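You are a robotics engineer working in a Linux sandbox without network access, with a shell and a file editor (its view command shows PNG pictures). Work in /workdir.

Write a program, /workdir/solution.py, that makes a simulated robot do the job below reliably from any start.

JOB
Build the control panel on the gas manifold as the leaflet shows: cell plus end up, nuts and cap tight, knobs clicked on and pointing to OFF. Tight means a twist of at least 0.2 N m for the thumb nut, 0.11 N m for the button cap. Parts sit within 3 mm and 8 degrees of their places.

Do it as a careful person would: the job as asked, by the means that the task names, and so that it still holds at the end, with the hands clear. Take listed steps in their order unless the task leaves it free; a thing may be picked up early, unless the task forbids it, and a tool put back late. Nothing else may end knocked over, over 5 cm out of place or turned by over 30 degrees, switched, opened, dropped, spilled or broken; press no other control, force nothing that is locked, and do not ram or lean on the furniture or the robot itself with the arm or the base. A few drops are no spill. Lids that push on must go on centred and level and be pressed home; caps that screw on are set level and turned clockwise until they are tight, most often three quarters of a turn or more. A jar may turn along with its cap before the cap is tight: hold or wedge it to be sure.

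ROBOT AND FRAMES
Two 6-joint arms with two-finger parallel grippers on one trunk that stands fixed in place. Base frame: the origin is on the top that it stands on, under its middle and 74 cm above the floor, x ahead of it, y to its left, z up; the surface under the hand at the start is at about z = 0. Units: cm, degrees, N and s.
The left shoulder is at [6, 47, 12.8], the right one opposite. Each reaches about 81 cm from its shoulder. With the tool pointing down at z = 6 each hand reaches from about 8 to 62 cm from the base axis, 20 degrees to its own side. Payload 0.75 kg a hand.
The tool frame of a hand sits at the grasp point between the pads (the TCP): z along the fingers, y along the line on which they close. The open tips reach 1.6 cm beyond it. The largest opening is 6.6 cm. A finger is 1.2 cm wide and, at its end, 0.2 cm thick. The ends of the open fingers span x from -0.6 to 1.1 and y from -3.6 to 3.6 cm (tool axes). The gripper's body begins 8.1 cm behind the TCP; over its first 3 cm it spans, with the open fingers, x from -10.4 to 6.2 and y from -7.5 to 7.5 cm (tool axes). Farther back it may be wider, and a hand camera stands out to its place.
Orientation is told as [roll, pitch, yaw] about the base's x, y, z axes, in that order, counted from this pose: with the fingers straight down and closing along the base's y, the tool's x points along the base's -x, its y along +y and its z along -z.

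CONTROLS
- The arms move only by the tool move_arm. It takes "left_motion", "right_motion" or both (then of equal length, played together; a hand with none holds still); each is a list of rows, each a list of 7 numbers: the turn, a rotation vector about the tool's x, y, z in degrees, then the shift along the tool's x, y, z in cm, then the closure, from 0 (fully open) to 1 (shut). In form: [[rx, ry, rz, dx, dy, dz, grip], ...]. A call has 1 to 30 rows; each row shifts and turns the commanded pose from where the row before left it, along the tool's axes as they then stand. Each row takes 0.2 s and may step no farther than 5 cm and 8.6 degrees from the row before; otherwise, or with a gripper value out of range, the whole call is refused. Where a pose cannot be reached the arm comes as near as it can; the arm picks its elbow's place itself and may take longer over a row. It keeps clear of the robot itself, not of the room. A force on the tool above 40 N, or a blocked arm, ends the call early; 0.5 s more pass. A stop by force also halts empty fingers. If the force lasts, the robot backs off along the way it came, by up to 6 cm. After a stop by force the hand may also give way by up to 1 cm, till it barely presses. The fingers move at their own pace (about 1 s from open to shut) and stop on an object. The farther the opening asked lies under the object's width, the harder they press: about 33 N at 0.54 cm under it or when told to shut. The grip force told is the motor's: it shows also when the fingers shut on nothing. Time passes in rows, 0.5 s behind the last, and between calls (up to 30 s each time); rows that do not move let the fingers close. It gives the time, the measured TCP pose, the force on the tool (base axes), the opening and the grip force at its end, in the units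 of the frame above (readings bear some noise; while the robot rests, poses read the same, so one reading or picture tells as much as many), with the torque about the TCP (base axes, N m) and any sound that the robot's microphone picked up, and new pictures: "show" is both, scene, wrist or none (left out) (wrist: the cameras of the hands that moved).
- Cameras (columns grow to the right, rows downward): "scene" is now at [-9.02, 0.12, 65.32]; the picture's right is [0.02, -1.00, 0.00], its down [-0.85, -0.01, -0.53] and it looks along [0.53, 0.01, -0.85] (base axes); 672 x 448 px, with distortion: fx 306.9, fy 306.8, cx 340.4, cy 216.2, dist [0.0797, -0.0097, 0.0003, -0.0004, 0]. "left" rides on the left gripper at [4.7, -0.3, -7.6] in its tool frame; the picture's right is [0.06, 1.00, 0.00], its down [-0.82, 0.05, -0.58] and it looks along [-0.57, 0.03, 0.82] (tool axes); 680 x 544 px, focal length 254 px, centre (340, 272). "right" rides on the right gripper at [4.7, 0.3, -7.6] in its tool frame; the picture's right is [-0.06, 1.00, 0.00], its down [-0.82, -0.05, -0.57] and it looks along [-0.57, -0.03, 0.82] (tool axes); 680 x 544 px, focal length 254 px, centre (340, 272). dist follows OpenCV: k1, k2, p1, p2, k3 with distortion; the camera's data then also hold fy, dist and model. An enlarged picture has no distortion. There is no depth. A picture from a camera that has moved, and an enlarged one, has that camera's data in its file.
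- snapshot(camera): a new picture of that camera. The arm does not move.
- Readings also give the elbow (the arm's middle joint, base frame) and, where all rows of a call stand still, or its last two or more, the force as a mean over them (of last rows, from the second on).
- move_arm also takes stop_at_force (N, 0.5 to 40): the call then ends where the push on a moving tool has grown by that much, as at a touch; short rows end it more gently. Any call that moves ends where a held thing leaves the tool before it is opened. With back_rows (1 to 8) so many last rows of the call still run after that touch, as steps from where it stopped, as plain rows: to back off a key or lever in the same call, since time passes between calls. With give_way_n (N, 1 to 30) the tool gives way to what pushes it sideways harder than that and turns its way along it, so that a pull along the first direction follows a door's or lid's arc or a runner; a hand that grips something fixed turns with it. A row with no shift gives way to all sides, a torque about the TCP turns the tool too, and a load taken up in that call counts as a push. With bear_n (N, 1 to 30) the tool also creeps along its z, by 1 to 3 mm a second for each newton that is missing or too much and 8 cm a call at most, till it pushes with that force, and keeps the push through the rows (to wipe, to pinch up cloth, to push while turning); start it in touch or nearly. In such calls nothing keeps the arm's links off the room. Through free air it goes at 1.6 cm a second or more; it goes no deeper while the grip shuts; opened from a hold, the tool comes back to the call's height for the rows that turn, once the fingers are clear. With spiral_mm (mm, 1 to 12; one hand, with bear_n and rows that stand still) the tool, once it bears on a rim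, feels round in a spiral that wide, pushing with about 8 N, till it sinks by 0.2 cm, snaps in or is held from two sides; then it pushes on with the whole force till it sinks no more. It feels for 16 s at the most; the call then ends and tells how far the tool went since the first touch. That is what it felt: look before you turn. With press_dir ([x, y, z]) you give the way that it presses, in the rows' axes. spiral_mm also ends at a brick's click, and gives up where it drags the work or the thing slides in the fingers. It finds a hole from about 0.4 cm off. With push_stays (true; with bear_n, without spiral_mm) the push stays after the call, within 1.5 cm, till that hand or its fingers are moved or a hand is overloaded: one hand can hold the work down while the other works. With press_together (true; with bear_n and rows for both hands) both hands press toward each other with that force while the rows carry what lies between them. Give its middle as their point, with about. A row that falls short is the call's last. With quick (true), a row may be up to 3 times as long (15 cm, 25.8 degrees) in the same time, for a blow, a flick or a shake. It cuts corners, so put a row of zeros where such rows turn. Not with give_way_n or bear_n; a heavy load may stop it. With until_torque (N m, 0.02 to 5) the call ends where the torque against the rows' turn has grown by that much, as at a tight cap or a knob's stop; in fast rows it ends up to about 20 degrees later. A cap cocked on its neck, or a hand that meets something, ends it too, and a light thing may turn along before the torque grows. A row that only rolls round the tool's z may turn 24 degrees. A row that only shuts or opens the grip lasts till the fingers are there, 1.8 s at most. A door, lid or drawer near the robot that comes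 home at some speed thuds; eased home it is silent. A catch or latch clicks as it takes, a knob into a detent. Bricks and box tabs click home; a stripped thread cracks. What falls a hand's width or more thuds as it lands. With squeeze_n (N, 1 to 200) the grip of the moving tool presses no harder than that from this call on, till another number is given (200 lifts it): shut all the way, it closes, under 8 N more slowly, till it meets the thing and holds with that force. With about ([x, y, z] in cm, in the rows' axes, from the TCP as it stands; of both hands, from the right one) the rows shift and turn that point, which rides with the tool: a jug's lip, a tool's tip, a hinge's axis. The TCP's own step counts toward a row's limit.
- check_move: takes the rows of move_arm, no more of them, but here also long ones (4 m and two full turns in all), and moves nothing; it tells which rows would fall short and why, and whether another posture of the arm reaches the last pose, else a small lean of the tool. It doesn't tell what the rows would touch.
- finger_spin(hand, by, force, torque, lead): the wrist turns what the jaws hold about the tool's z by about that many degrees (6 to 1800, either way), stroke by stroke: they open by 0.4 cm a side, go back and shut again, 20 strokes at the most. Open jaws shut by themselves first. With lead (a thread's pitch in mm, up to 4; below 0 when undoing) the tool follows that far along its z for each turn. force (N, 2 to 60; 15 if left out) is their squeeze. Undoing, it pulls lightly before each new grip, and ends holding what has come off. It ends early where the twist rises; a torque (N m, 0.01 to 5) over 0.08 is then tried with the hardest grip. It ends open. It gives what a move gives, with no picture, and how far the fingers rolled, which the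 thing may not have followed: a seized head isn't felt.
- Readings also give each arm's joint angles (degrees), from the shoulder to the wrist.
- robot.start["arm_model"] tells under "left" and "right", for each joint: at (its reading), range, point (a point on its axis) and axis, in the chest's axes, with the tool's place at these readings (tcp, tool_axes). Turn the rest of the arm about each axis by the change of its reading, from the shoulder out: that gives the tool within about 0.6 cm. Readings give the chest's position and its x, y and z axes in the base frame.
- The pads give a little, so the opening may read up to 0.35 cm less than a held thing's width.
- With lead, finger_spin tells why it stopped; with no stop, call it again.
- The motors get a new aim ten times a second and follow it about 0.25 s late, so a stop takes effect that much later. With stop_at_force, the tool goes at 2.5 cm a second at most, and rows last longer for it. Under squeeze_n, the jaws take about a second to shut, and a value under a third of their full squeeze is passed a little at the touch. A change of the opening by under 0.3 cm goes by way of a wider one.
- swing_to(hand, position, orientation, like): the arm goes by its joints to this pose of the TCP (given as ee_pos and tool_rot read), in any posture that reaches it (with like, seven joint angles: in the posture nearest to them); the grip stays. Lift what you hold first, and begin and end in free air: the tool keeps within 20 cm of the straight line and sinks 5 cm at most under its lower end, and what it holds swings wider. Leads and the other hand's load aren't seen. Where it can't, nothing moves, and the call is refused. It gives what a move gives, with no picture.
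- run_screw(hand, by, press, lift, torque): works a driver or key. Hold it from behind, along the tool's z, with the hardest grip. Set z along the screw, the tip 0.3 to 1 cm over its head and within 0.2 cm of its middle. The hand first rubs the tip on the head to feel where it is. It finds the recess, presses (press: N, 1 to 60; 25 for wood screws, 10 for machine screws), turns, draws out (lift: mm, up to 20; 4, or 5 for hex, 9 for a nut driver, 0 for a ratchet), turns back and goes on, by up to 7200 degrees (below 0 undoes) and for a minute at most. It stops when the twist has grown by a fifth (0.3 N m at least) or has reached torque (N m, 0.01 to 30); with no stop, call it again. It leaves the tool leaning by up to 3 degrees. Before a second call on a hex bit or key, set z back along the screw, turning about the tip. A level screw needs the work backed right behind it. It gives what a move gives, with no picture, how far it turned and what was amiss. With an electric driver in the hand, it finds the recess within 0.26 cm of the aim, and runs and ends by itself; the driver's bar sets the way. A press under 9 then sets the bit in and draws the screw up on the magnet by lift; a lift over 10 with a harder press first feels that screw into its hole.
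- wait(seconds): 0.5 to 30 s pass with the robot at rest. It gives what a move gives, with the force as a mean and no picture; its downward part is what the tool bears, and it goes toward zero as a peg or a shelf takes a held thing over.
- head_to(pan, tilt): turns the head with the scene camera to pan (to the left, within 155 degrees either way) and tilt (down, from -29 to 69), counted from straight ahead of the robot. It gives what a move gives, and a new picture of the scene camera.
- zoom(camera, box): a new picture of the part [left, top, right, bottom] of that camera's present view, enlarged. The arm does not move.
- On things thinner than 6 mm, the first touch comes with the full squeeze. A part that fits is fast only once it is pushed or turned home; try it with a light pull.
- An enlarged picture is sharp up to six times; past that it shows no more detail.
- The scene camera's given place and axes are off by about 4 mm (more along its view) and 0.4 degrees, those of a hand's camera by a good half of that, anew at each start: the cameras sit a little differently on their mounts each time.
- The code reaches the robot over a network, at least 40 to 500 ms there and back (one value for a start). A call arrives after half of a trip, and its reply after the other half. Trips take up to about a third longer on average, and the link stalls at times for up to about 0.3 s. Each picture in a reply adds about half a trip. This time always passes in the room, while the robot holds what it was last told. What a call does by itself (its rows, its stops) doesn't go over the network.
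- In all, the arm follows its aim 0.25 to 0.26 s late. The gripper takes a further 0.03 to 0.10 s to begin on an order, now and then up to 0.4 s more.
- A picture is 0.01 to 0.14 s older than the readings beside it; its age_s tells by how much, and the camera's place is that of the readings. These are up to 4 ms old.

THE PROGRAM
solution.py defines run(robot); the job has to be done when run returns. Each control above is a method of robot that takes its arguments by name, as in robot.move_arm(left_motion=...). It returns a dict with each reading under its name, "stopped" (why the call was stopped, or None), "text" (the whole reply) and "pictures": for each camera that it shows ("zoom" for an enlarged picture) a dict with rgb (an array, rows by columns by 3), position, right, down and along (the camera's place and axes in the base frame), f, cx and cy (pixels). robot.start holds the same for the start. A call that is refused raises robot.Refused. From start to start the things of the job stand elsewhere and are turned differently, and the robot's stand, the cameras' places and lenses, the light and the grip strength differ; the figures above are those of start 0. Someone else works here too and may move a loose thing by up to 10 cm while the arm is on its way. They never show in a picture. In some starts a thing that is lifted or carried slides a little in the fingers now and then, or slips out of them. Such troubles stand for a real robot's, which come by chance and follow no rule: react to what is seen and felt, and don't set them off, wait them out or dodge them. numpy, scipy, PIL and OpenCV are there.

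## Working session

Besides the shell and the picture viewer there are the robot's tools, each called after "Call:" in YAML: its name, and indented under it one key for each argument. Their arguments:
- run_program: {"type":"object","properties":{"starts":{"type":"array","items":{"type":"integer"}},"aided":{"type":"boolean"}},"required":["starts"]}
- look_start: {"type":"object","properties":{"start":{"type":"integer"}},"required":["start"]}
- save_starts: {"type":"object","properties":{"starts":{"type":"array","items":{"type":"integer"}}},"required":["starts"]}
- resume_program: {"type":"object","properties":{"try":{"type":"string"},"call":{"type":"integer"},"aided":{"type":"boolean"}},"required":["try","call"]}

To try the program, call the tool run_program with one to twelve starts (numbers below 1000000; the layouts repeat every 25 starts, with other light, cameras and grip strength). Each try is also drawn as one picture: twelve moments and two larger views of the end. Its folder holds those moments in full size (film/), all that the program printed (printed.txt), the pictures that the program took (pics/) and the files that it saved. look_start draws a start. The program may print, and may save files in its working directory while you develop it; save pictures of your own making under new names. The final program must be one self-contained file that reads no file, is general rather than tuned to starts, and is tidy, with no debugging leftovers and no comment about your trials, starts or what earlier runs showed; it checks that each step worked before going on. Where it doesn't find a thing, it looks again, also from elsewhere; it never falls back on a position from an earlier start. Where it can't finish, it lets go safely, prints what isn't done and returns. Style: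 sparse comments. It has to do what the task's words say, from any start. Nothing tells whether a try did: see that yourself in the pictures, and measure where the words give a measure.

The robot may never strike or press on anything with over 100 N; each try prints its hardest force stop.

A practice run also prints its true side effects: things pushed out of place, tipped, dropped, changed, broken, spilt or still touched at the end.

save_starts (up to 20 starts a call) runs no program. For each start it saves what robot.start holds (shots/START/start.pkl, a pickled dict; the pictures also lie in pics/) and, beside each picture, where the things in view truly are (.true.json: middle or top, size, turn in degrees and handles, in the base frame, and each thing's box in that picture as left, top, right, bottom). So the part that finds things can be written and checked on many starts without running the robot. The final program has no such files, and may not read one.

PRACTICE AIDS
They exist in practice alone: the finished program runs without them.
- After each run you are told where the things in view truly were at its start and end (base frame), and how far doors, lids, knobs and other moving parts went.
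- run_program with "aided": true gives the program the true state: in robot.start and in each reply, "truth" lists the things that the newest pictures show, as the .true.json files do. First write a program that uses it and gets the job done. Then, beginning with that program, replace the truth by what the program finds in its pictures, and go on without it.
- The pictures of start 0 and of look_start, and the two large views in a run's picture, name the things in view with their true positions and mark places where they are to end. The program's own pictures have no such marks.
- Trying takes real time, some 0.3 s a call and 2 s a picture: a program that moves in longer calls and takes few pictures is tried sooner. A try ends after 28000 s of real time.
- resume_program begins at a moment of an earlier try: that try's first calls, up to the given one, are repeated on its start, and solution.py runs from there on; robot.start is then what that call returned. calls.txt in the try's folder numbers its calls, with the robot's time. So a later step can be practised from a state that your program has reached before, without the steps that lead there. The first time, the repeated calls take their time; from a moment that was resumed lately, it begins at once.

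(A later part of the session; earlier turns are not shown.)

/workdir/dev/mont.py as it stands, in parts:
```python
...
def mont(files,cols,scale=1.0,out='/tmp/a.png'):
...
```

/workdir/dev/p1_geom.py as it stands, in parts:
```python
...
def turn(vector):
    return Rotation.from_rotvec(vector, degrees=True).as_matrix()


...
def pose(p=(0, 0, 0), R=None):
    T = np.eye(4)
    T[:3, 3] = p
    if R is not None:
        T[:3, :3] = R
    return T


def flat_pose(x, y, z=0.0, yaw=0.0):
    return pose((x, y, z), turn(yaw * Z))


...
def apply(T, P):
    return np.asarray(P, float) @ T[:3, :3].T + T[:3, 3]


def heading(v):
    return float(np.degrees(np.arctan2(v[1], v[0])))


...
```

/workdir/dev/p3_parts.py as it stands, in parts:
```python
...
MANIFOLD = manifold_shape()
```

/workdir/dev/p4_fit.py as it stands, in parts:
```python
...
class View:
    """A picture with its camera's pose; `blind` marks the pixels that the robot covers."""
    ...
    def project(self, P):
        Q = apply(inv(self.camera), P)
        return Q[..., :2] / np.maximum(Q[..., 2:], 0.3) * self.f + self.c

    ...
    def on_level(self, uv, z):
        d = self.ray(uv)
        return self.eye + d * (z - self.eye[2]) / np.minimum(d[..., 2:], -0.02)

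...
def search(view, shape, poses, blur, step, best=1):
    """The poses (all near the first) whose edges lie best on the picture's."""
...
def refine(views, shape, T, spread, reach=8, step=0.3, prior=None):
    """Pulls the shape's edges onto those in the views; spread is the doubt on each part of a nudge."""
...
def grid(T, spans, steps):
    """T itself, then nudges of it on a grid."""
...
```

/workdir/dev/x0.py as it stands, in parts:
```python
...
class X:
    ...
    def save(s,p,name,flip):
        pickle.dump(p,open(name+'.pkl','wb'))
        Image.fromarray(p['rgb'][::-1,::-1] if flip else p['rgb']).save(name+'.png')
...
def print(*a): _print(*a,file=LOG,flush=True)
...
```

```bash
cd /workdir; cat dev/devlib.py dev/mont.py dev/fitdims.py dev/dbg.py dev/kin.py dev/kin2.py; cat dev/fitparts.py
```

```text
import pickle, glob, json, sys, os, time
from PIL import Image
from mont import mont
HERE=os.path.dirname(os.path.abspath(__file__))
for _f in sorted(glob.glob(HERE+'/p[0-9]*.py')): exec(compile(open(_f).read(),_f,'exec'))
np.set_printoptions(precision=2, suppress=True, linewidth=220)
def draw(view,items,step=0.15,flip=False,up=1):
    im=cv2.resize(view.rgb,None,fx=up,fy=up,interpolation=cv2.INTER_CUBIC)
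    im[cv2.resize(view.blind,None,fx=up,fy=up)>0,2]=90
    for (shape,T),col in zip(items,itertools.cycle([(0,255,255),(255,0,255),(255,255,0)])):
        P,D,w=view.edges(shape,T,step)
        for u in (view.project(apply(T,P))+.5)*up-.5: im[int(round(u[1])),int(round(u[0]))]=col
    return im[::-1,::-1] if flip else im
import sys, numpy as np
from PIL import Image, ImageDraw
def mont(files,cols,scale=1.0,out='/tmp/a.png'):
    ims=[Image.open(f).convert('RGB') if isinstance(f,str) else Image.fromarray(f) for f in files]
    w=int(max(i.width for i in ims)*scale);h=int(max(i.height for i in ims)*scale)
    rows=(len(ims)+cols-1)//cols
    M=Image.new('RGB',(w*cols,h*rows))
    for k,i in enumerate(ims):
        i=i.resize((int(i.width*scale),int(i.height*scale)),Image.LANCZOS)
        if isinstance(files[k],str): ImageDraw.Draw(i).text((3,3),files[k].split('/')[-1],fill=(255,255,0))
        M.paste(i,(k%cols*w,k//cols*h))
    M.save(out)
if __name__=='__main__':
    mont(sys.argv[3:],int(sys.argv[1]),float(sys.argv[2]))
from devlib import *
names=dict(L=20.6,W=3.28,zb=.6,zr=2.85,rw=1.2,ra=16,rb=-9.2,hr=.5,tx0=-1.65,tx1=-1.4,tw=.95,tz=4,px0=1.6,px1=2.3,py0=.63,py1=.97,pz=4.2,ty=-13.36,tubez=6.4,tr=1.1,tb=.75,cr=1.25,cz=1.9,sy=18.64,sz=6.6,xz=5.0,xr=.85,sr=.3)
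def build(m):
    g=type('G',(),m)
    B=[box(-g.W,g.W,-g.L,g.L,0,g.zb,bevel=.08,foot=False),box(-g.rw,g.rw,g.rb,g.ra,g.zb,g.zr,bevel=.06,foot=True),
       Lathe([(g.tr,g.cz),(g.tr,g.tubez)],flat_pose(0,g.ty),bore=g.tb,foot=False),Lathe([(g.cr,g.zb),(g.cr,g.cz)],flat_pose(0,g.ty))]
    for y in(13.6,6.8,0,-6.8):
        B+=[Mark((0,y,g.zr),g.hr),box(g.tx0,g.tx1,y-g.tw,y+g.tw,g.zb,g.tz,bevel=.05,foot=True),box(g.px0,g.px1,y+g.py0,y+g.py1,g.zb,g.pz,bevel=.05),box(g.px0,g.px1,y-g.py1,y-g.py0,g.zb,g.pz,bevel=.05)]
    a=np.radians(np.arange(6)*60)
    for y in(g.sy,-g.sy):
        B+=[Prism(np.c_[g.xr*np.cos(a),y+g.xr*np.sin(a)],g.zb,g.xz,foot=True),Lathe([(g.sr,g.xz),(g.sr,g.sz-.12),(g.sr-.09,g.sz)],flat_pose(0,y),foot=False)]
    return Shape(B)
def fit_dims(build,m,views,Ts,step,fixed=(),iters=5,reach=5):
    keys=[k for k in m if k not in fixed]
    for it in range(iters):
        sh=build(m); A=np.eye(len(keys))/0.15**2; b=np.zeros(len(keys)); sh2=[build({**m,k:m[k]+.004}) for k in keys]; out=[]
        for i,v in enumerate(views):
            f=refine([v],sh,Ts[i],[3,3,3,8,8,8],reach=reach,step=step); T=Ts[i]=f.T; out.append(round(float(f.share),2))
            P,D,w=v.edges(sh,T,step); W=apply(T,P); uv,n=v.normals(W,D@T[:3,:3].T)
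            win=max(2,reach-it); span=2*win
            at,cl=v.nearest_edges(uv,n,win); w=w*cl/(1+(at/(.7*win))**2)**2
            from scipy.spatial import cKDTree
            J=[]
            for s2 in sh2:
                P2,D2,_=s2.edges(apply(inv(T),v.eye),step); d,j=cKDTree(np.c_[P2,D2]).query(np.c_[P,D])
                dP=P2[j]-P; dP-=D*(dP*D).sum(1,keepdims=True); dP[d>.02]=0
                J.append(((v.project(apply(T,P+dP))-uv)*n).sum(1)/.004)
            J=np.array(J).T; Jp=np.array([((v.project(apply(nudged(T,e*1e-3),P))-uv)*n).sum(1)/1e-3 for e in np.eye(6)]).T
            sw=np.sqrt(w)[:,None]; Q,_=np.linalg.qr(Jp*sw); Jr=J*sw; Jr-=Q@(Q.T@Jr); r=at*sw[:,0]; r-=Q@(Q.T@r)
            A+=Jr.T@Jr; b+=Jr.T@r
        d=np.linalg.solve(A,b)
        for k,x in zip(keys,d): m[k]+=x
    print(out); print({k:round(float(x),3) for k,x in m.items()})
    return m
if __name__=='__main__':
    D='../runs/007_start0/'
    ba={'s1':[1.085,-0.253,0.584,0.493,-1.535,-2.935],'m11':[1.731,0.319,0.975,-0.936,-0.245,-0.858],'m5':[0.245,-2.353,6.028,-1.066,0.8,-1.771],'m10':[1.724,1.211,0.426,-0.987,-0.17,-0.854],'m8':[1.164,0.727,-0.335,-1.176,-0.607,-0.701],'m7':[2.1,0.845,0.109,-0.958,-0.593,-0.658],'m1':[2.815,-1.911,5.257,-1.597,0.42,-1.611],'m2':[-0.601,-4.115,5.808,-0.804,1.417,-1.191]}
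    views=[];Ts=[]
    for k,v in ba.items():
        V=View(pickle.load(open(D+k+'.pkl','rb'))); c=nudged(V.camera,np.r_[v[3:],v[:3]]); c[:3,3]=(c[:3,3]-[39,0,.6])*1.0303+[0,0,.6]; V.camera=c
        views.append(V); Ts.append(np.eye(4))
    m=fit_dims(build,dict(names),views,Ts,.12,iters=6,fixed=['zb'])
    V=View(pickle.load(open('../runs/006_start0/valve.pkl','rb')))
    T=search(V,MANIFOLD,grid(flat_pose(40.45,0),[0,2,2,0,0,8],[1,.1,.1,1,1,2]),8,.2)[0]; T=refine([V],MANIFOLD,T,[2,2,2,5,5,5],reach=12,step=.1).T
    full=Shape([box(-3.3,3.3,-20.65,20.65,0,.6,foot=True)],[(MANIFOLD,np.eye(4))])
    mont([draw(V,[(full,T)],flip=True,step=.1,up=2)[:560]],1); sys.exit()
    mont([draw(views[i],[(build(m),Ts[i])],flip=True,step=.08) for i in(3,4,5,6,7,1)],3)
import pickle, time
from PIL import Image
np.set_printoptions(precision=2, suppress=True, linewidth=220)
LOG=open('log.txt','w')
def log(*a): print(*a,file=LOG,flush=True)
from devlib import *
MOUNT={}
def finger_mask(view,tool_from_cam,w):
    for s in(1,-1):
        P=np.array([(x,s*(w/2+y),z) for xs,ys,z in[((-.9,.9),(-.2,.5),2.0),((-3.4,2.7),(.3,3.3),-3.8),((-3.3,2.5),(.8,3.3),-6.5)] for x in xs for y in ys])
        Q=apply(inv(tool_from_cam),P); uv=Q[:,:2]/Q[:,2:]*view.f+view.c
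        cv2.fillConvexPoly(view.blind,cv2.convexHull(uv.astype(np.int32)),1)
def tool(l,h): return pose(l[h+'_ee_pos'],Rotation.from_euler('xyz',l[h+'_tool_rot'],degrees=True).as_matrix()@DOWN)
if __name__=='__main__':
  out={};ims=[]
  for st in(0,1,3):
    S,D=pickle.load(open(f'../runs/008_start{st}/D.pkl','rb'))
    v=View(S); t=time.time()
    c=search(v,MANIFOLD,grid(flat_pose(38,0),[10,10,0,0,0,12],[.5,.5,1,1,1,1.5]),2.5,.8)[0]
    f=refine([v],MANIFOLD,c,[2,2,1e-3,1e-3,1e-3,3],reach=3); M=f.T
    print(st,M[:3,3],heading(M[:,0]),f.share,time.time()-t)
    R=[]
    for tag,h,cmd,l,p in D:
        if tag not in('cal','step'): continue
        v=View(p); T=tool(l,h); finger_mask(v,inv(T)@v.camera,l[h+'_grip_width'])
        W=pose(T[:3,3]-8*T[:3,2],T[:3,:3])
        hyp=[W@pose(R=turn(np.array(r)))@inv(W)@M for r in itertools.product(np.arange(-4,4.1,.5),np.arange(-4,4.1,.5),np.arange(-8,8.1,1))]
        fs=[refine([v],MANIFOLD,c,[3,3,3,6,6,6],reach=7) for c in search(v,MANIFOLD,[M]+hyp,5,.8,best=40)[::20]]
        f=max(fs,key=lambda f:f.share); f=refine([v],MANIFOLD,f.T,[3,3,3,6,6,6],reach=3,step=.2)
        true=M@inv(f.T)@T; e=gap(true,T)
        print(h[0],tag,np.array(l[h+'_joint angles'])[[0,1,3,4,5,6]].round(0).astype(int),'sh %.2f %4d'%(f.share,f.count),e[:3],T[:3,:3].T@e[3:]) if st==0 or f.share<.6 else 0
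        R.append((tag,h,cmd,l,v.camera,f.T,f.information,f.share))
        if tag=='cal' and st==1 and h=='right': ims.append(draw(v,[(MANIFOLD,f.T)]))
    out[st]=(M,R)
  pickle.dump(out,open('kin.pkl','wb')); mont(ims[:8],4,.6)
from kin import *
SH={'left':np.array([6,47,12.8]),'right':np.array([6,-47,12.8])}
UP,FO,HA=30.594,30.,19.97
def ik(h,T):
    w=T[:3,3]-HA*T[:3,2]-SH[h]; a=heading(w); d=norm(w)
    q2=angle_between(w,Z)-np.degrees(np.arccos(np.clip((d*d+UP*UP-FO*FO)/(2*d*UP),-1,1)))
    q3=180-np.degrees(np.arccos(np.clip((UP*UP+FO*FO-d*d)/(2*UP*FO),-1,1)))
    F=turn(a*Z)@turn((q2+q3)*Y)
    return np.r_[a,q2,q3,Rotation.from_matrix(F.T@T[:3,:3]).as_euler('ZYZ',degrees=True)]
AX=[Z,Y,Y,Z,Y,Z]; LN=[0,UP,0,FO,0,HA]
def chain(h,q,sag=None):
    T=pose(SH[h]); fr=[]
    for ax,a,l in zip(AX,q,LN):
        T=T@pose(R=turn(ax*a)); fr.append(T); T=T@pose(l*Z)
    return T,fr
def grav(h,q):
    T,fr=chain(h,q)
    ms=[(1,.8,apply(fr[1],[0,0,20])),(2,.6,apply(fr[2],[0,0,16])),(5,.9,apply(fr[5],[-1,0,7]))]
    return np.array([sum(m*9.81*np.cross((c-fr[j][:3,3])/100,-Z)@(fr[j][:3,:3]@AX[j]) for k,m,c in ms if k>=j) for j in range(6)])
out=pickle.load(open('kin.pkl','rb'))
def run(use,verbose=False):
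  for st,(M,R) in out.items():
    R=[r for r in R if r[7]>.75]
    pre=[]
    for tag,h,cmd,l,cam,Tm,info,sh in R:
        T=tool(l,h); q=ik(h,T); qc=ik(h,pose(*cmd)); pre.append((h,q,grav(h,q),wrap(qc-q),inv(T)@cam,inv(cam)@Tm,cam,Tm,info))
    def res(x,show=False):
        Mm=nudged(M,np.r_[x[0],x[1],0,0,0,x[2]]); o=[x[:3]/[.6,.4,.5]]
        for k,h in enumerate(('left','right')):
            p=x[3+30*k:33+30*k]
            o+=[p[:6]/[2,2,2,3,3,6],p[6:12]/(1 if 'sag' in use else 1e-3),p[12:18]/[.25,.25,.25,.25,.25,.25],p[18:24]/(1 if 'bl' in use else 1e-3),p[24:30]/(1 if 'gs' in use else 1e-3)]
        for h,q,g,dq,mount,cm,cam,Tm,info in pre:
            p=x[3:33] if h=='left' else x[33:]
            T=chain(h,q+p[:6]+p[6:12]*g+p[18:24]*np.tanh(dq/.1)+p[24:30]*np.tanh(g/.05))[0]
            C=T@nudged(mount,p[12:18])
            e=gap(cam@inv(C)@Mm,Tm)
            sl=np.zeros((6,6))
            A=np.eye(6); d=Tm[:3,3]-(cam@inv(mount))[:3,3]; A[:3,3:]=-np.radians(1)*np.array([[0,-d[2],d[1]],[d[2],0,-d[0]],[-d[1],d[0],0]])
            cov=inv(info)+A@np.diag(np.square([.08,.08,.08,.3,.3,.3]))@A.T
            o.append(np.linalg.cholesky(inv(cov)).T@e)
            if show:
                true=Mm@inv(cm)@inv(nudged(mount,p[12:18])); ee=gap(true,T); Ai=inv(A)
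                print(h[0],q.round(0).astype(int),dq.round(1),ee[:3],T[:3,:3].T@ee[3:],'sd',np.sqrt(np.diag(Ai@inv(info)@Ai.T))[[0,2,4]])
        return np.concatenate(o)
    s=least_squares(res,np.zeros(63),loss='soft_l1')
    print(use,st,'cost',round(s.cost,1),len(pre),'M',s.x[:3])
    if verbose:
        for k in(0,1): print(s.x[3+30*k:33+30*k])
        if st==0: res(s.x,True)
if __name__=='__main__':
    run([]); run(['sag']); run(['sag','bl']); run(['sag','gs'],True)
from fitdims import *
def G(m): return type('G',(),m)
def valve(m):
    g=G(m); a=np.radians(np.linspace(-g.fa,g.fa,11))
    return Shape([box(-1.2,1.2,-1.2,1.2,g.b0,g.b1,bevel=.15,foot=True),Lathe([(g.sr-.13,0),(g.sr,.15),(g.sr,g.b0)]),
      Lathe([(g.cr,g.b1),(g.cr,g.c1-.18),(g.cr-.18,g.c1)]),Prism(np.c_[g.hr*np.cos(a),g.hr*np.sin(a)],g.c1,g.top),
      Lathe([(g.nr,1.2),(g.nr,g.n1),(g.n2,2.6)],pose((0,0,g.nz),turn(90*Y)))])
def valve(m):
    g=G(m)
    return Shape([box(-1.2,1.2,-1.2,1.2,g.b0,g.b1,bevel=.15,foot=True),Lathe([(g.sr-.13,0),(g.sr,.15),(g.sr,g.b0)]),
      Lathe([(g.cr,g.b1),(g.cr,g.c1-.18),(g.cr-.18,g.c1)]),Lathe([(g.hr,g.c1),(g.hr,g.top)],foot=False),
      Lathe([(g.nr,1.2),(g.nr,g.n1),(g.n2,2.6)],pose((0,0,g.nz),turn(90*Y)))])
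def ring(m):
    g=G(m); return Shape([Lathe([(2.4,0),(2.4,g.h)],bore=g.b),Mark((0,0,g.fl),g.hr)])
def knob(m):
    g=G(m); return Shape([Lathe([(1.8,0),(g.rt,g.h)]),Mark((0,0,g.h),outline=[(g.a,-g.w),(g.b,-g.w),(g.b,g.w),(g.a,g.w)])])
def nut(m):
    g=G(m); return Shape([Lathe([(1.3,0),(1.3,g.h)]),Mark((0,0,g.h),g.hr)])
def cap(m):
    g=G(m); return Shape([Lathe([(1.5,0),(1.5,g.h1),(g.rt,g.h)]),Lathe([(g.br,g.h),(g.br,g.bh)])])
def cell(m):
    g=G(m); return Shape([Lathe([(.71,0),(.71,g.a),(.71,g.b),(.71,g.h)]),Lathe([(g.nr,g.h),(g.nr,g.h+.12)])])
def fascia(m):
    g=G(m); return Shape([box(-3,3,-20.4,20.4,0,1.8,foot=True)]+[Mark((0,y,1.8),g.hr) for y in(13.6,6.8,0,-6.8)]+[Mark((0,g.ty,1.8),g.tr),Mark((0,g.sy,1.8),g.sr),Mark((0,-g.sy,1.8),g.sr)])
ims=[]
def do(build,m,files,T0,step=.06,yaw=0,blur=10,flip=True):
    views=[View(pickle.load(open('../runs/'+f+'.pkl','rb'))) for f in files]; Ts=[]; sh=build(m)
    for v,T in zip(views,T0):
        c=v.camera[:3,:3]; cands=[]
        for dz in(-1,0,1):
            T1=shifted(T,dz*unit(T[:3,3]-v.eye))
            gs=[nudged(T1,np.r_[a*c[:,0]+b*c[:,1],0,0,y]) for y in([0,-8,8] if yaw else [0]) for a in np.arange(-2,2.01,.06) for b in np.arange(-2,2.01,.06)]
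            cands.append(refine([v],sh,search(v,sh,[T1]+gs,blur,.15)[0],[2,2,2,5,5,10],reach=14,step=step))
        Ts.append(max(cands,key=lambda f:f.share).T)
    m=fit_dims(build,m,views,Ts,step,reach=7,iters=6)
    for v,T in zip(views,Ts): ims.append(draw(v,[(build(m),T)],flip=flip,step=.04))
    return views,Ts
s='006_start0/'
vs,Ts=do(valve,dict(b0=.8,b1=3.0,sr=.42,cr=.72,c1=3.8,hr=.38,top=5.2,nr=.46,n1=2.25,n2=.25,nz=1.9),[s+'valve',s+'valve2',s+'valve3'],[flat_pose(29.7,-10.2,0,119)]*3,yaw=1)
do(ring,dict(h=1.2,b=2.05,fl=.2,hr=.82),[s+'ring',s+'ring2',s+'ring3'],[flat_pose(48.1,-1.5)]+[flat_pose(28.7,38.8)]*2)
do(knob,dict(rt=1.55,h=2.55,a=.25,b=1.5,w=.11),['004_start0/knob'],[flat_pose(35,26.2,0,-80)],yaw=1)
do(nut,dict(h=1.65,hr=.32),[s+'nut'],[flat_pose(30.5,-44.3)])
do(cap,dict(h1=1.9,rt=1.3,h=2.1,br=.72,bh=2.4),[s+'cap'],[flat_pose(59.2,-36.6)])
do(cell,dict(a=3.7,b=4.65,h=4.92,nr=.24),[s+'cell'],[flat_pose(52.5,-39.4)])
do(fascia,dict(hr=.85,ty=-13.33,tr=1.17,sy=18.64,sr=.38),['007_start0/s2'],[flat_pose(14.6,-3.3,0,-7)],blur=4,flip=False)
mont(ims,4,.7)
```

View /workdir/start0/pics/000_scene.png

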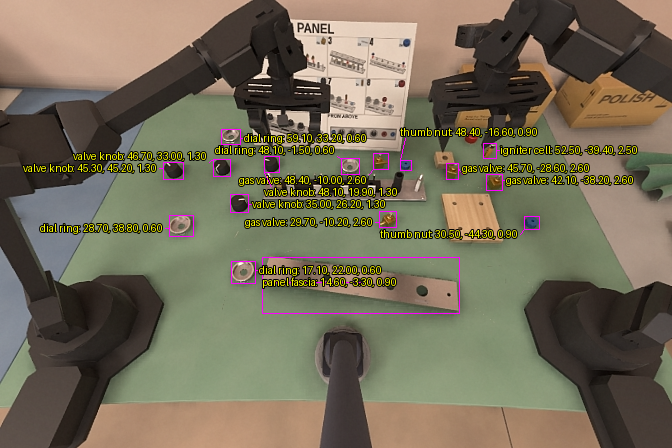

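```bash
cd /workdir; ls runs runs/00[4-8]_start0 shots/0 shots/0/pics; cat shots/0/pics/000_scene.true.json | head -c 5000; cat dev/e1.py
```

```text
runs:
002_start0
003_start0
004_start0
005_start0
006_start0
007_start0
008_start0
008_start1
008_start3
009_start0
009_start26
010_start0

runs/004_start0:
calls.txt
cell.pkl
cell.png
cell_full.pkl
cell_full.png
fas.pkl
fas.png
fas_full.pkl
fas_full.png
film
film.png
knob.pkl
knob.png
knob_full.pkl
knob_full.png
l0.pkl
l0.png
l1.pkl
l1.png
pics
printed.txt
ring.pkl
ring.png
ring2.pkl
ring2.png
ring2_full.pkl
ring2_full.png
ring_full.pkl
ring_full.png
solution.py
valve.pkl
valve.png
valve2.pkl
valve2.png
valve2_full.pkl
valve2_full.png
valve3.pkl
valve3.png
valve3_full.pkl
valve3_full.png
valve_full.pkl
valve_full.png

runs/005_start0:
calls.txt
film
film.png
pics
printed.txt
solution.py

runs/006_start0:
calls.txt
cap.pkl
cap.png
cap_full.pkl
cap_full.png
cell.pkl
cell.png
cell_full.pkl
cell_full.png
film
film.png
log.txt
nut.pkl
nut.png
nut_full.pkl
nut_full.png
pics
printed.txt
ring.pkl
ring.png
ring2.pkl
ring2.png
ring2_full.pkl
ring2_full.png
ring3.pkl
ring3.png
ring3_full.pkl
ring3_full.png
ring_full.pkl
ring_full.png
s.pkl
s.png
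s1.pkl
s1.png
solution.py
valve.pkl
valve.png
valve2.pkl
valve2.png
valve2_full.pkl
valve2_full.png
valve3.pkl
valve3.png
valve3_full.pkl
valve3_full.png
valve_full.pkl
valve_full.png

runs/007_start0:
D.pkl
calls.txt
film
film.png
log.txt
m1.pkl
m1.png
m10.pkl
m10.png
m10_full.pkl
m10_full.png
m11.pkl
m11.png
m11_full.pkl
m11_full.png
m1_full.pkl
m1_full.png
m2.pkl
m2.png
m2_full.pkl
m2_full.png
m4.pkl
m4.png
m4_full.pkl
m4_full.png
m5.pkl
m5.png
m5_full.pkl
m5_full.png
m7.pkl
m7.png
m7_full.pkl
m7_full.png
m8.pkl
m8.png
m8_full.pkl
m8_full.png
pics
printed.txt
s1.pkl
s1.png
s2.pkl
s2.png
solution.py

runs/008_start0:
D.pkl
calls.txt
film
film.png
log.txt
pics
printed.txt
side.pkl
side.png
side2.pkl
side2.png
solution.py

shots/0:
pics
start.pkl

shots/0/pics:
000_left.json
000_left.png
000_left.true.json
000_right.json
000_right.png
000_right.true.json
000_scene.json
000_scene.png
000_scene.true.json
{"time_s": 0.0, "things": [{"name": "panel fascia", "centre": [14.6, -3.3, 0.9], "size": [40.8, 6.0, 1.8], "yaw": -97.0, "tilt": 0, "foot_top_z": [0.0, 1.8], "box": [262, 257, 459, 313]}, {"name": "gas valve", "centre": [29.7, -10.2, 2.6], "size": [2.4, 3.8, 5.2], "yaw": 29.0, "tilt": 0, "foot_top_z": [0.0, 5.2], "box": [379, 211, 396, 227]}, {"name": "dial ring", "centre": [48.1, -1.5, 0.6], "size": [4.8, 4.8, 1.2], "yaw": -49.0, "tilt": 0, "foot_top_z": [0.0, 1.2], "box": [341, 158, 359, 174]}, {"name": "gas valve", "centre": [45.7, -28.6, 2.6], "size": [2.4, 3.8, 5.2], "yaw": -113.0, "tilt": 0, "foot_top_z": [0.0, 5.2], "box": [446, 163, 458, 179]}, {"name": "dial ring", "centre": [28.7, 38.8, 0.6], "size": [4.8, 4.8, 1.2], "yaw": 140.0, "tilt": 0, "foot_top_z": [0.0, 1.2], "box": [169, 215, 193, 236]}, {"name": "gas valve", "centre": [48.4, -10.0, 2.6], "size": [2.4, 3.8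, 5.2], "yaw": -171.0, "tilt": 0, "foot_top_z": [0.0, 5.2], "box": [373, 153, 388, 169]}, {"name": "dial ring", "centre": [59.1, 33.2, 0.6], "size": [4.8, 4.8, 1.2], "yaw": -121.0, "tilt": 0, "foot_top_z": [0.0, 1.2], "box": [221, 129, 240, 144]}, {"name": "gas valve", "centre": [42.1, -38.2, 2.6], "size": [2.4, 3.8, 5.2], "yaw": -78.0, "tilt": 0, "foot_top_z": [0.0, 5.2], "box": [486, 174, 502, 190]}, {"name": "dial ring", "centre": [17.1, 22.0, 0.6], "size": [4.8, 4.8, 1.2], "yaw": 159.0, "tilt": 0, "foot_top_z": [0.0, 1.2], "box": [231, 261, 255, 283]}, {"name": "igniter cell", "centre": [52.5, -39.4, 2.5], "size": [1.4, 1.4, 5.0], "yaw": 121.0, "tilt": 0, "foot_top_z": [0.0, 5.1], "box": [483, 143, 496, 158]}, {"name": "valve knob", "centre": [48.1, 19.9, 1.3], "size": [3.7, 3.7, 2.6], "yaw": -12.0, "tilt": 0, "foot_top_z": [0.0, 2.6], "box": [264, 156, 279, 172]}, {"name": "valve knob", "centre": [45.3, 45.2, 1.3], "size": [3.7, 3.7, 2.6], "yaw": -44.0, "tilt": 0, "foot_top_z": [0.0, 2.6], "box": [163, 162, 183, 179]}, {"name": "valve knob", "centre": [46.7, 33.0, 1.3], "size": [3.7, 3.7, 2.6], "yaw": 67.0, "tilt": 0, "foot_top_z": [0.0, 2.6], "box": [213, 159, 230, 176]}, {"name": "valve knob", "centre": [35.0, 26.2, 1.3], "size": [3.7, 3.7, 2.6], "yaw": -170.0, "tilt": 0, "foot_top_z": [0.0, 2.6], "box": [230, 194, 248, 212]}, {"name": "thumb nut", "centre": [48.4, -16.6, 0.9], "size": [2.6, 2.6, 1.7], "yaw": 50.0, "tilt": 0, "foot_top_z": [0.0, 1.7], "box": [400, 160, 411, 170]}, {"name": "thumb nut", "centre": [30.5, -44.3, 0.9], "size": [2.6, 2.6, 1.7], "yaw": -135.0, "tilt": 0, "foot_top_z": [0.0, 1.7], "box": [524, 216, 539, 229]}]}def run(robot):
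    rng=np.random.default_rng(2)
    a=Arm(robot,'right'); b=Arm(robot,'left'); a.set_aim(); b.set_aim()
    b.move(pose([25,42,24],tool_axes(0)))
    for k in range(8):
        T=pose([rng.uniform(22,36),rng.uniform(-25,-2),12],tool_axes(rng.uniform(-20,90),0))
        t=a.reply['t']; a.move(shifted(T,4*Z),T); m=[a.miss(T,(0,0,2))]
        for i in range(7):
            if a.trim(T,(0,0,2),tries=1) and i: break
            m.append(a.miss(T,(0,0,2)))
        log(k,'t %.1f'%(a.reply['t']-t),'lat',np.array([norm(v[:2]) for v in m]),'z',np.array([v[2] for v in m]),'tilt',np.array([norm(v[3:5]) for v in m])[[0,-1]],a.lead[1][:3],a.lead[-1][:3])
        T2=shifted(T,-1.0*Z); a.move(T2,speed=2); log('   straight 1cm',a.miss(T2,(0,0,2)))
        a.trim(T2,(0,0,2)); P=a.tool; a.step(np.array([0,1.,0,0,-.0,0])); log('   shoulder',gap(a.tool,P))
        a.move(shifted(T,5*Z))
    a.set_width(0); T=pose([22,-14,5],tool_axes(60)); a.move(shifted(T,8*Z),T); a.trim(T)
    D=[]
    def rec(tag):
        r=a.reply; J=jacobian('right',a.q); F=a.force; tau=J[:3].T@F/100+J[3:].T@np.array(r['right_torque'])
        log(tag,'p',a.tool[:3,3],'e',a.aim-a.q,'F',F,'tau',tau)
    for k in range(13):
        s=a.send([inverse('right',shifted(forward('right',a.aim),-.5*Z))]*3); rec('dn')
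        if s or a.force[2]>24: log(s); break
    rad=unit(np.array([16,33,0.])); tan=np.cross(Z,rad)
    for d in(rad,rad,-rad,-rad,-rad,-rad,rad,rad,tan,tan,-tan,-tan,-tan,-tan):
        s=a.send([inverse('right',shifted(forward('right',a.aim),.5*d))]*3); rec('lat')
    a.move(shifted(T,8*Z))
```

```bash
cd /workdir; python3 dev/mont.py 2 1 runs/008_start0/side.png runs/008_start0/side2.png runs/006_start0/nut_full.png runs/006_start0/valve_full.png; ls runs/00[2359]_start0/pics | head -80
```

```text
runs/002_start0/pics:
000_left.json
000_left.png
000_right.json
000_right.png
000_scene.json
000_scene.png
001_zoom.json
001_zoom.png
002_zoom.json
002_zoom.png
003_zoom.json
003_zoom.png

runs/003_start0/pics:
000_left.json
000_left.png
000_right.json
000_right.png
000_scene.json
000_scene.png
006_right.json
006_right.png
007_zoom.json
007_zoom.png
009_right.json
009_right.png
010_zoom.json
010_zoom.png
014_right.json
014_right.png
015_zoom.json
015_zoom.png
018_right.json
018_right.png
021_right.json
021_right.png
025_scene.json
025_scene.png
026_zoom.json
026_zoom.png

runs/005_start0/pics:
000_left.json
000_left.png
000_right.json
000_right.png
000_scene.json
000_scene.png

runs/009_start0/pics:
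000_left.json
000_left.png
000_right.json
000_right.png
000_scene.json
000_scene.png
```

View /tmp/a.png

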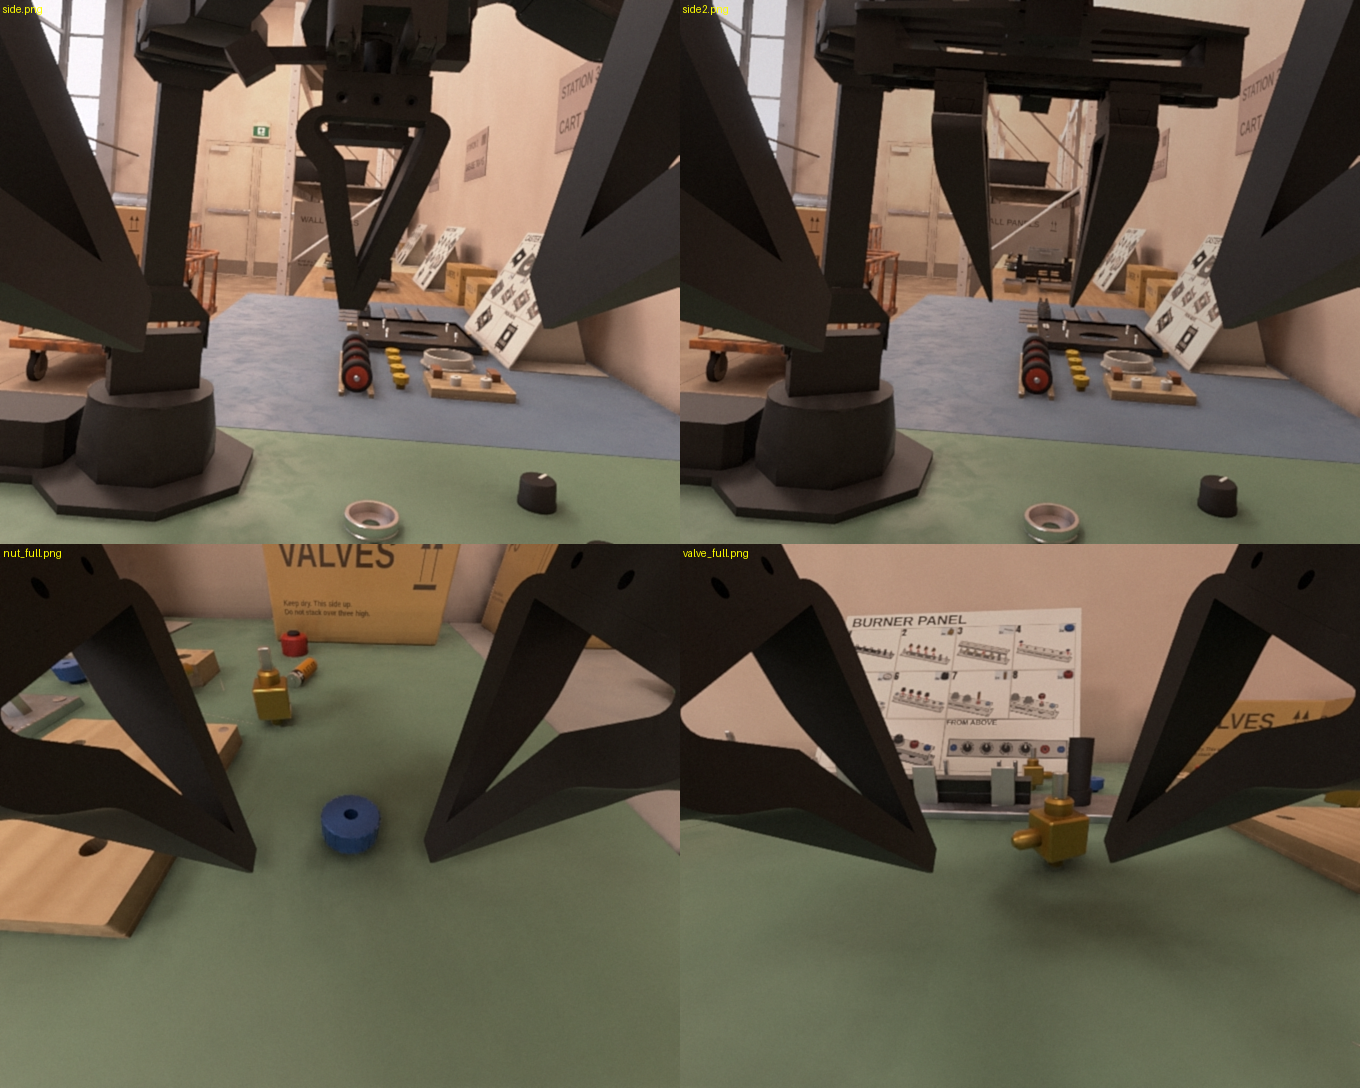

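```bash
cd /workdir; cat runs/003_start0/calls.txt | cut -c1-170 | head -30; cat runs/003_start0/pics/014_right.json; python3 dev/mont.py 3 0.66 runs/003_start0/pics/0{00,06,09,14,18,21}_right.png
```

```text
1 2.1 s move_arm
2 3.2 s move_arm
3 5.5 s move_arm
4 6.6 s move_arm
5 7.0 s snapshot
6 7.8 s zoom
7 10.1 s move_arm
8 10.5 s snapshot
9 11.3 s zoom
10 13.6 s move_arm
11 15.4 s move_arm
12 15.8 s snapshot
13 16.7 s zoom
14 19.6 s move_arm
15 20.0 s snapshot
16 22.2 s move_arm
17 22.6 s snapshot
18 25.9 s move_arm
19 28.0 s move_arm
20 28.4 s snapshot
21 29.1 s zoom
{"position": [39.7, -9.59, 23.41], "right": [0.0481, 0.9987, -0.0155], "down": [0.9937, -0.0464, 0.102], "along": [0.1012, -0.0203, -0.9947], "f": 253.8, "cx": 340.0, "cy": 272.0, "age_s": 0.083}
```

View /tmp/a.png

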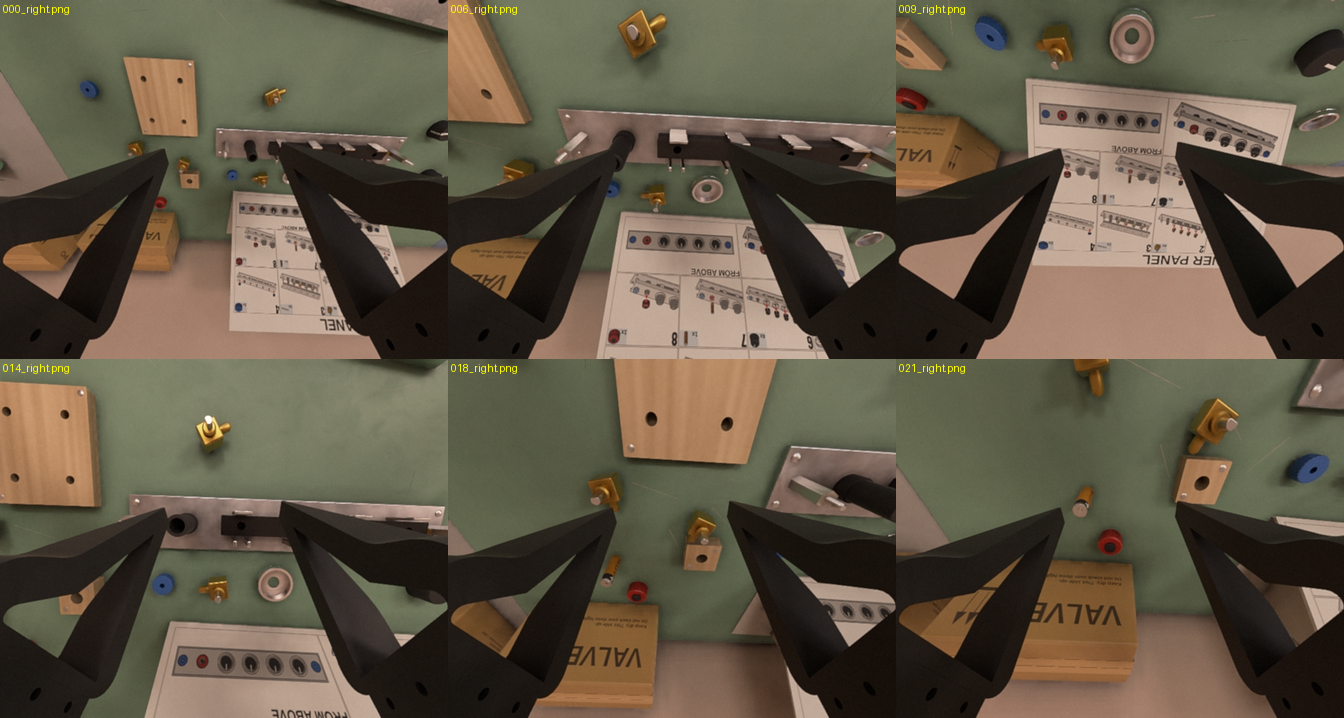

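```bash
cd /workdir/dev; cat > t1.py <<'E'
from devlib import *
ims=[];Ms={}
for st in range(20):
    S=pickle.load(open(f'../shots/{st}/start.pkl','rb')); v=View(S['pictures']['scene'])
    c=search(v,MANIFOLD,grid(flat_pose(38,0),[10,10,0,0,0,12],[.5,.5,1,1,1,1.5]),2.5,.8)[0]
    f=refine([v],MANIFOLD,c,[2,2,1e-3,1e-3,1e-3,3],reach=3); M=f.T; Ms[st]=M
    print(st,M[:2,3],round(heading(M[:,0]),1),round(f.share,2),end=' | ')
    xs,ys=np.meshgrid(np.arange(85,5,-.35),np.arange(40,-75,-.35),indexing='ij')
    uv=v.project(np.stack([xs,ys,0*xs],-1)).astype(np.float32)
    im=cv2.remap(v.rgb,uv,None,cv2.INTER_CUBIC)
    for x in range(10,85,10): im[int((85-x)/.35),::4]=255
    for y in range(-70,41,10): im[::4,int((40-y)/.35)]=255
    ims.append(im)
pickle.dump(Ms,open('Ms.pkl','wb'))
mont(ims,4,1)
E
python3 t1.py
```

```text
0 [40.29 -0.02] 0.1 0.89 | 1 [35.22  4.91] 0.2 0.94 | 2 [30.46  4.7 ] -0.1 0.94 | 3 [30.58 -4.96] -0.2 0.92 | 4 [40.12 -0.  ] -0.3 0.91 | 5 [35.42 -5.46] 0.3 0.92 | 6 [35.05  5.23] 0.0 0.87 | 7 [40.74  0.35] 0.1 0.89 | 8 [40.74 -0.38] -0.3 0.94 | 9 [39.65  0.94] -0.5 0.91 | 10 [40.65  0.19] -0.1 0.93 | 11 [35.22  5.53] 0.0 0.94 | 12 [34.44  4.8 ] -0.1 0.94 | 13 [40.22 -4.91] 0.2 0.92 | 14 [35.38  4.64] 0.7 0.92 | 15 [41.69 -5.34] -0.2 0.92 | 16 [40.3  -0.32] 0.2 0.92 | 17 [40.32 -0.32] -0.0 0.93 | 18 [40.89  0.35] -0.1 0.92 | 19 [40.12 -0.27] -0.5 0.91 | 
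```

View /tmp/a.png

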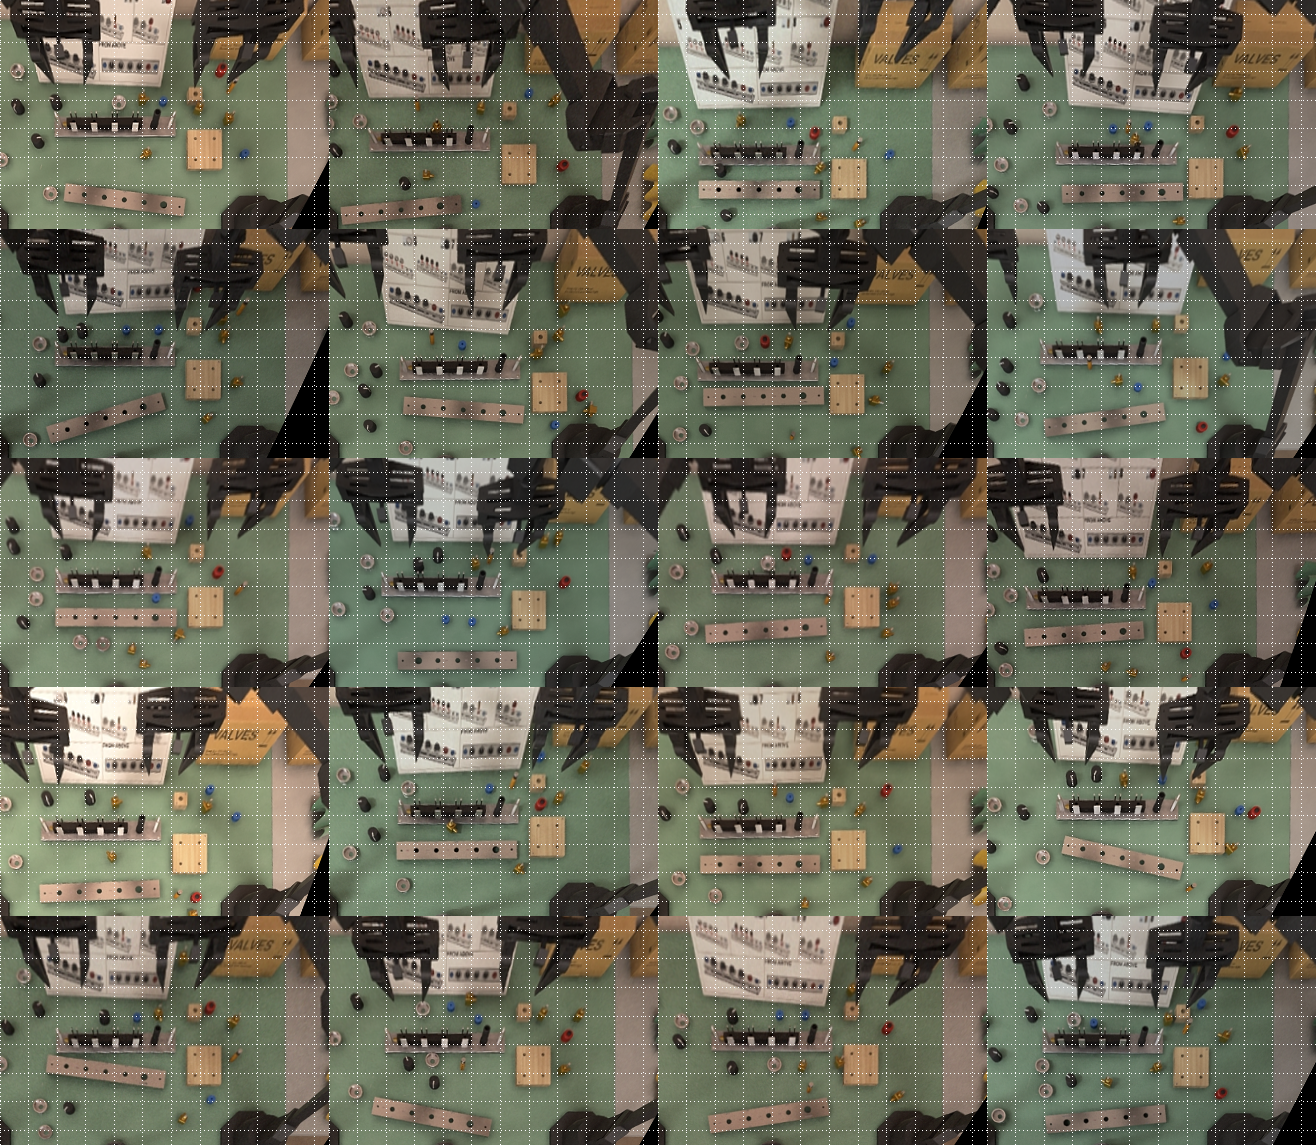

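```bash
cd /workdir/dev; cat > t1.py <<'E'
from devlib import *
for f in('006_start0/s','006_start0/s1','007_start0/s1','007_start0/s2'):
    p=pickle.load(open('../runs/'+f+'.pkl','rb')); print(f,p.keys(),p['f'],p['cx'],p['cy'],p['rgb'].shape)
v=View(pickle.load(open('../runs/006_start0/s.pkl','rb')))
im=cv2.resize(v.rgb,None,fx=2,fy=2,interpolation=cv2.INTER_CUBIC)
Image.fromarray(im).save('/tmp/a.png')
E
python3 t1.py
```

```text
006_start0/s dict_keys(['position', 'right', 'down', 'along', 'f', 'cx', 'cy', 'fy', 'dist', 'model', 'age_s', 'rgb']) 306.9 340.4 216.2 (448, 672, 3)
006_start0/s1 dict_keys(['position', 'right', 'down', 'along', 'f', 'cx', 'cy', 'age_s', 'rgb']) 712.0 157.8 484.5 (448, 672, 3)
007_start0/s1 dict_keys(['position', 'right', 'down', 'along', 'f', 'cx', 'cy', 'age_s', 'rgb']) 1093.9 319.7 334.5 (448, 672, 3)
007_start0/s2 dict_keys(['position', 'right', 'down', 'along', 'f', 'cx', 'cy', 'age_s', 'rgb']) 947.7 277.0 13.8 (448, 672, 3)
```

View /tmp/a.png

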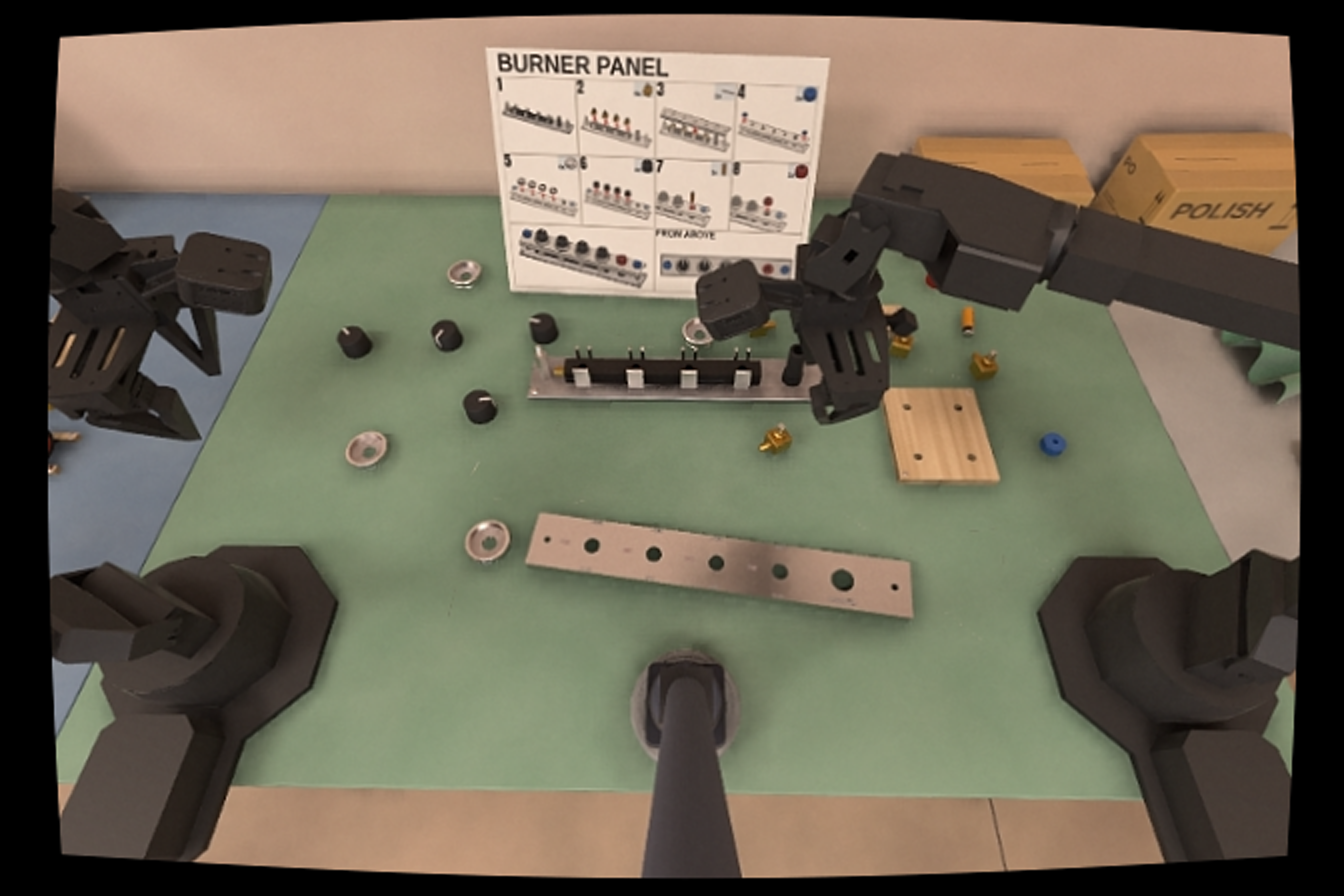

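```bash
cd /workdir/dev; cat > t1.py <<'E'
from devlib import *
v=View(pickle.load(open('../runs/006_start0/s.pkl','rb')))
h=lambda *p:np.array(p)/2-.25
pts=np.array([h(486,47),h(829,58),h(511,291),h(801,298)])
def res(x):
    T=flat_pose(x[0],x[1],0,x[2])@pose(R=turn(x[3]*Y)); 
    return (v.project(apply(T,[(0,x[4],x[5]),(0,-x[4],x[5]),(0,x[4],0),(0,-x[4],0)]))-pts).ravel()
s=least_squares(res,[55,0,0,25,20,30]); print(s.x,s.fun)
for n,p,z in[('base',(300,545),1.5),('base',(337,600),1.5),('base',(313,690),1.5),('baseR',(1073,558),1.5),('baseR',(1039,612),1.5),('baseR',(1058,695),1.5),('pole',(686,648),1.5),('pole',(632,703),1.5),('pole',(740,703),1.5),
  ('board',(884,389),1.6),('board',(974,389),1.6),('board',(998,478),1.6),('board',(896,478),1.6),('hole',(907,407),1.6),('hole',(958,408),1.6),('hole',(972,457),1.6),('hole',(917,457),1.6),('mat',(330,196),0),('mat',(1130,330),0),('mat',(300,790),0),('pol',(1160,245),0),('pol',(1270,255),0)]:
    print(n,v.on_level(h(*p),z))
for z in(10,12,14,16): print(z,[v.on_level(h(*p),z)[:2] for p in((918,138),(1066,140),(1095,178),(1160,168))])
ims=[]
for st in (2,12,10,3):
    S=pickle.load(open(f'../shots/{st}/start.pkl','rb')); v=View(S['pictures']['scene']); ims.append(v.rgb[20:230,330:660])
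mont(ims,2,2)
E
python3 t1.py
```

```text
[56.09  5.03 -1.67 30.43 21.31 30.26] [-0.06  0.72 -0.06 -0.72  0.07 -0.67  0.06  0.67]
base [15.9  42.58  1.5 ]
base [ 9.88 36.56  1.5 ]
base [ 1.06 36.11  1.5 ]
baseR [ 15.82 -42.13   1.5 ]
baseR [  9.86 -36.7    1.5 ]
baseR [  1.82 -36.18   1.5 ]
pole [ 5.62 -0.11  1.5 ]
pole [0.41 5.02 1.5 ]
pole [ 0.59 -5.37  1.5 ]
board [ 38.26 -25.14   1.6 ]
board [ 38.45 -36.7    1.6 ]
board [ 25.52 -36.45   1.6 ]
board [ 25.32 -24.49   1.6 ]
hole [ 35.49 -27.59   1.6 ]
hole [ 35.44 -33.98   1.6 ]
hole [ 28.32 -34.07   1.6 ]
hole [ 28.21 -27.48   1.6 ]
mat [77.73 60.    0.  ]
mat [ 50.33 -62.01   0.  ]
mat [-7.28 35.25  0.  ]
pol [ 68.03 -73.22   0.  ]
pol [ 66.05 -89.25   0.  ]
10 [array([ 79.74, -34.57]), array([ 79.6 , -57.02]), array([ 70.34, -58.26]), array([ 72.86, -68.58])]
12 [array([ 76.53, -33.32]), array([ 76.39, -54.96]), array([ 67.47, -56.15]), array([ 69.9, -66.1])]
14 [array([ 73.32, -32.06]), array([ 73.19, -52.89]), array([ 64.6 , -54.04]), array([ 66.94, -63.61])]
16 [array([ 70.11, -30.81]), array([ 69.99, -50.83]), array([ 61.74, -51.93]), array([ 63.98, -61.13])]
```

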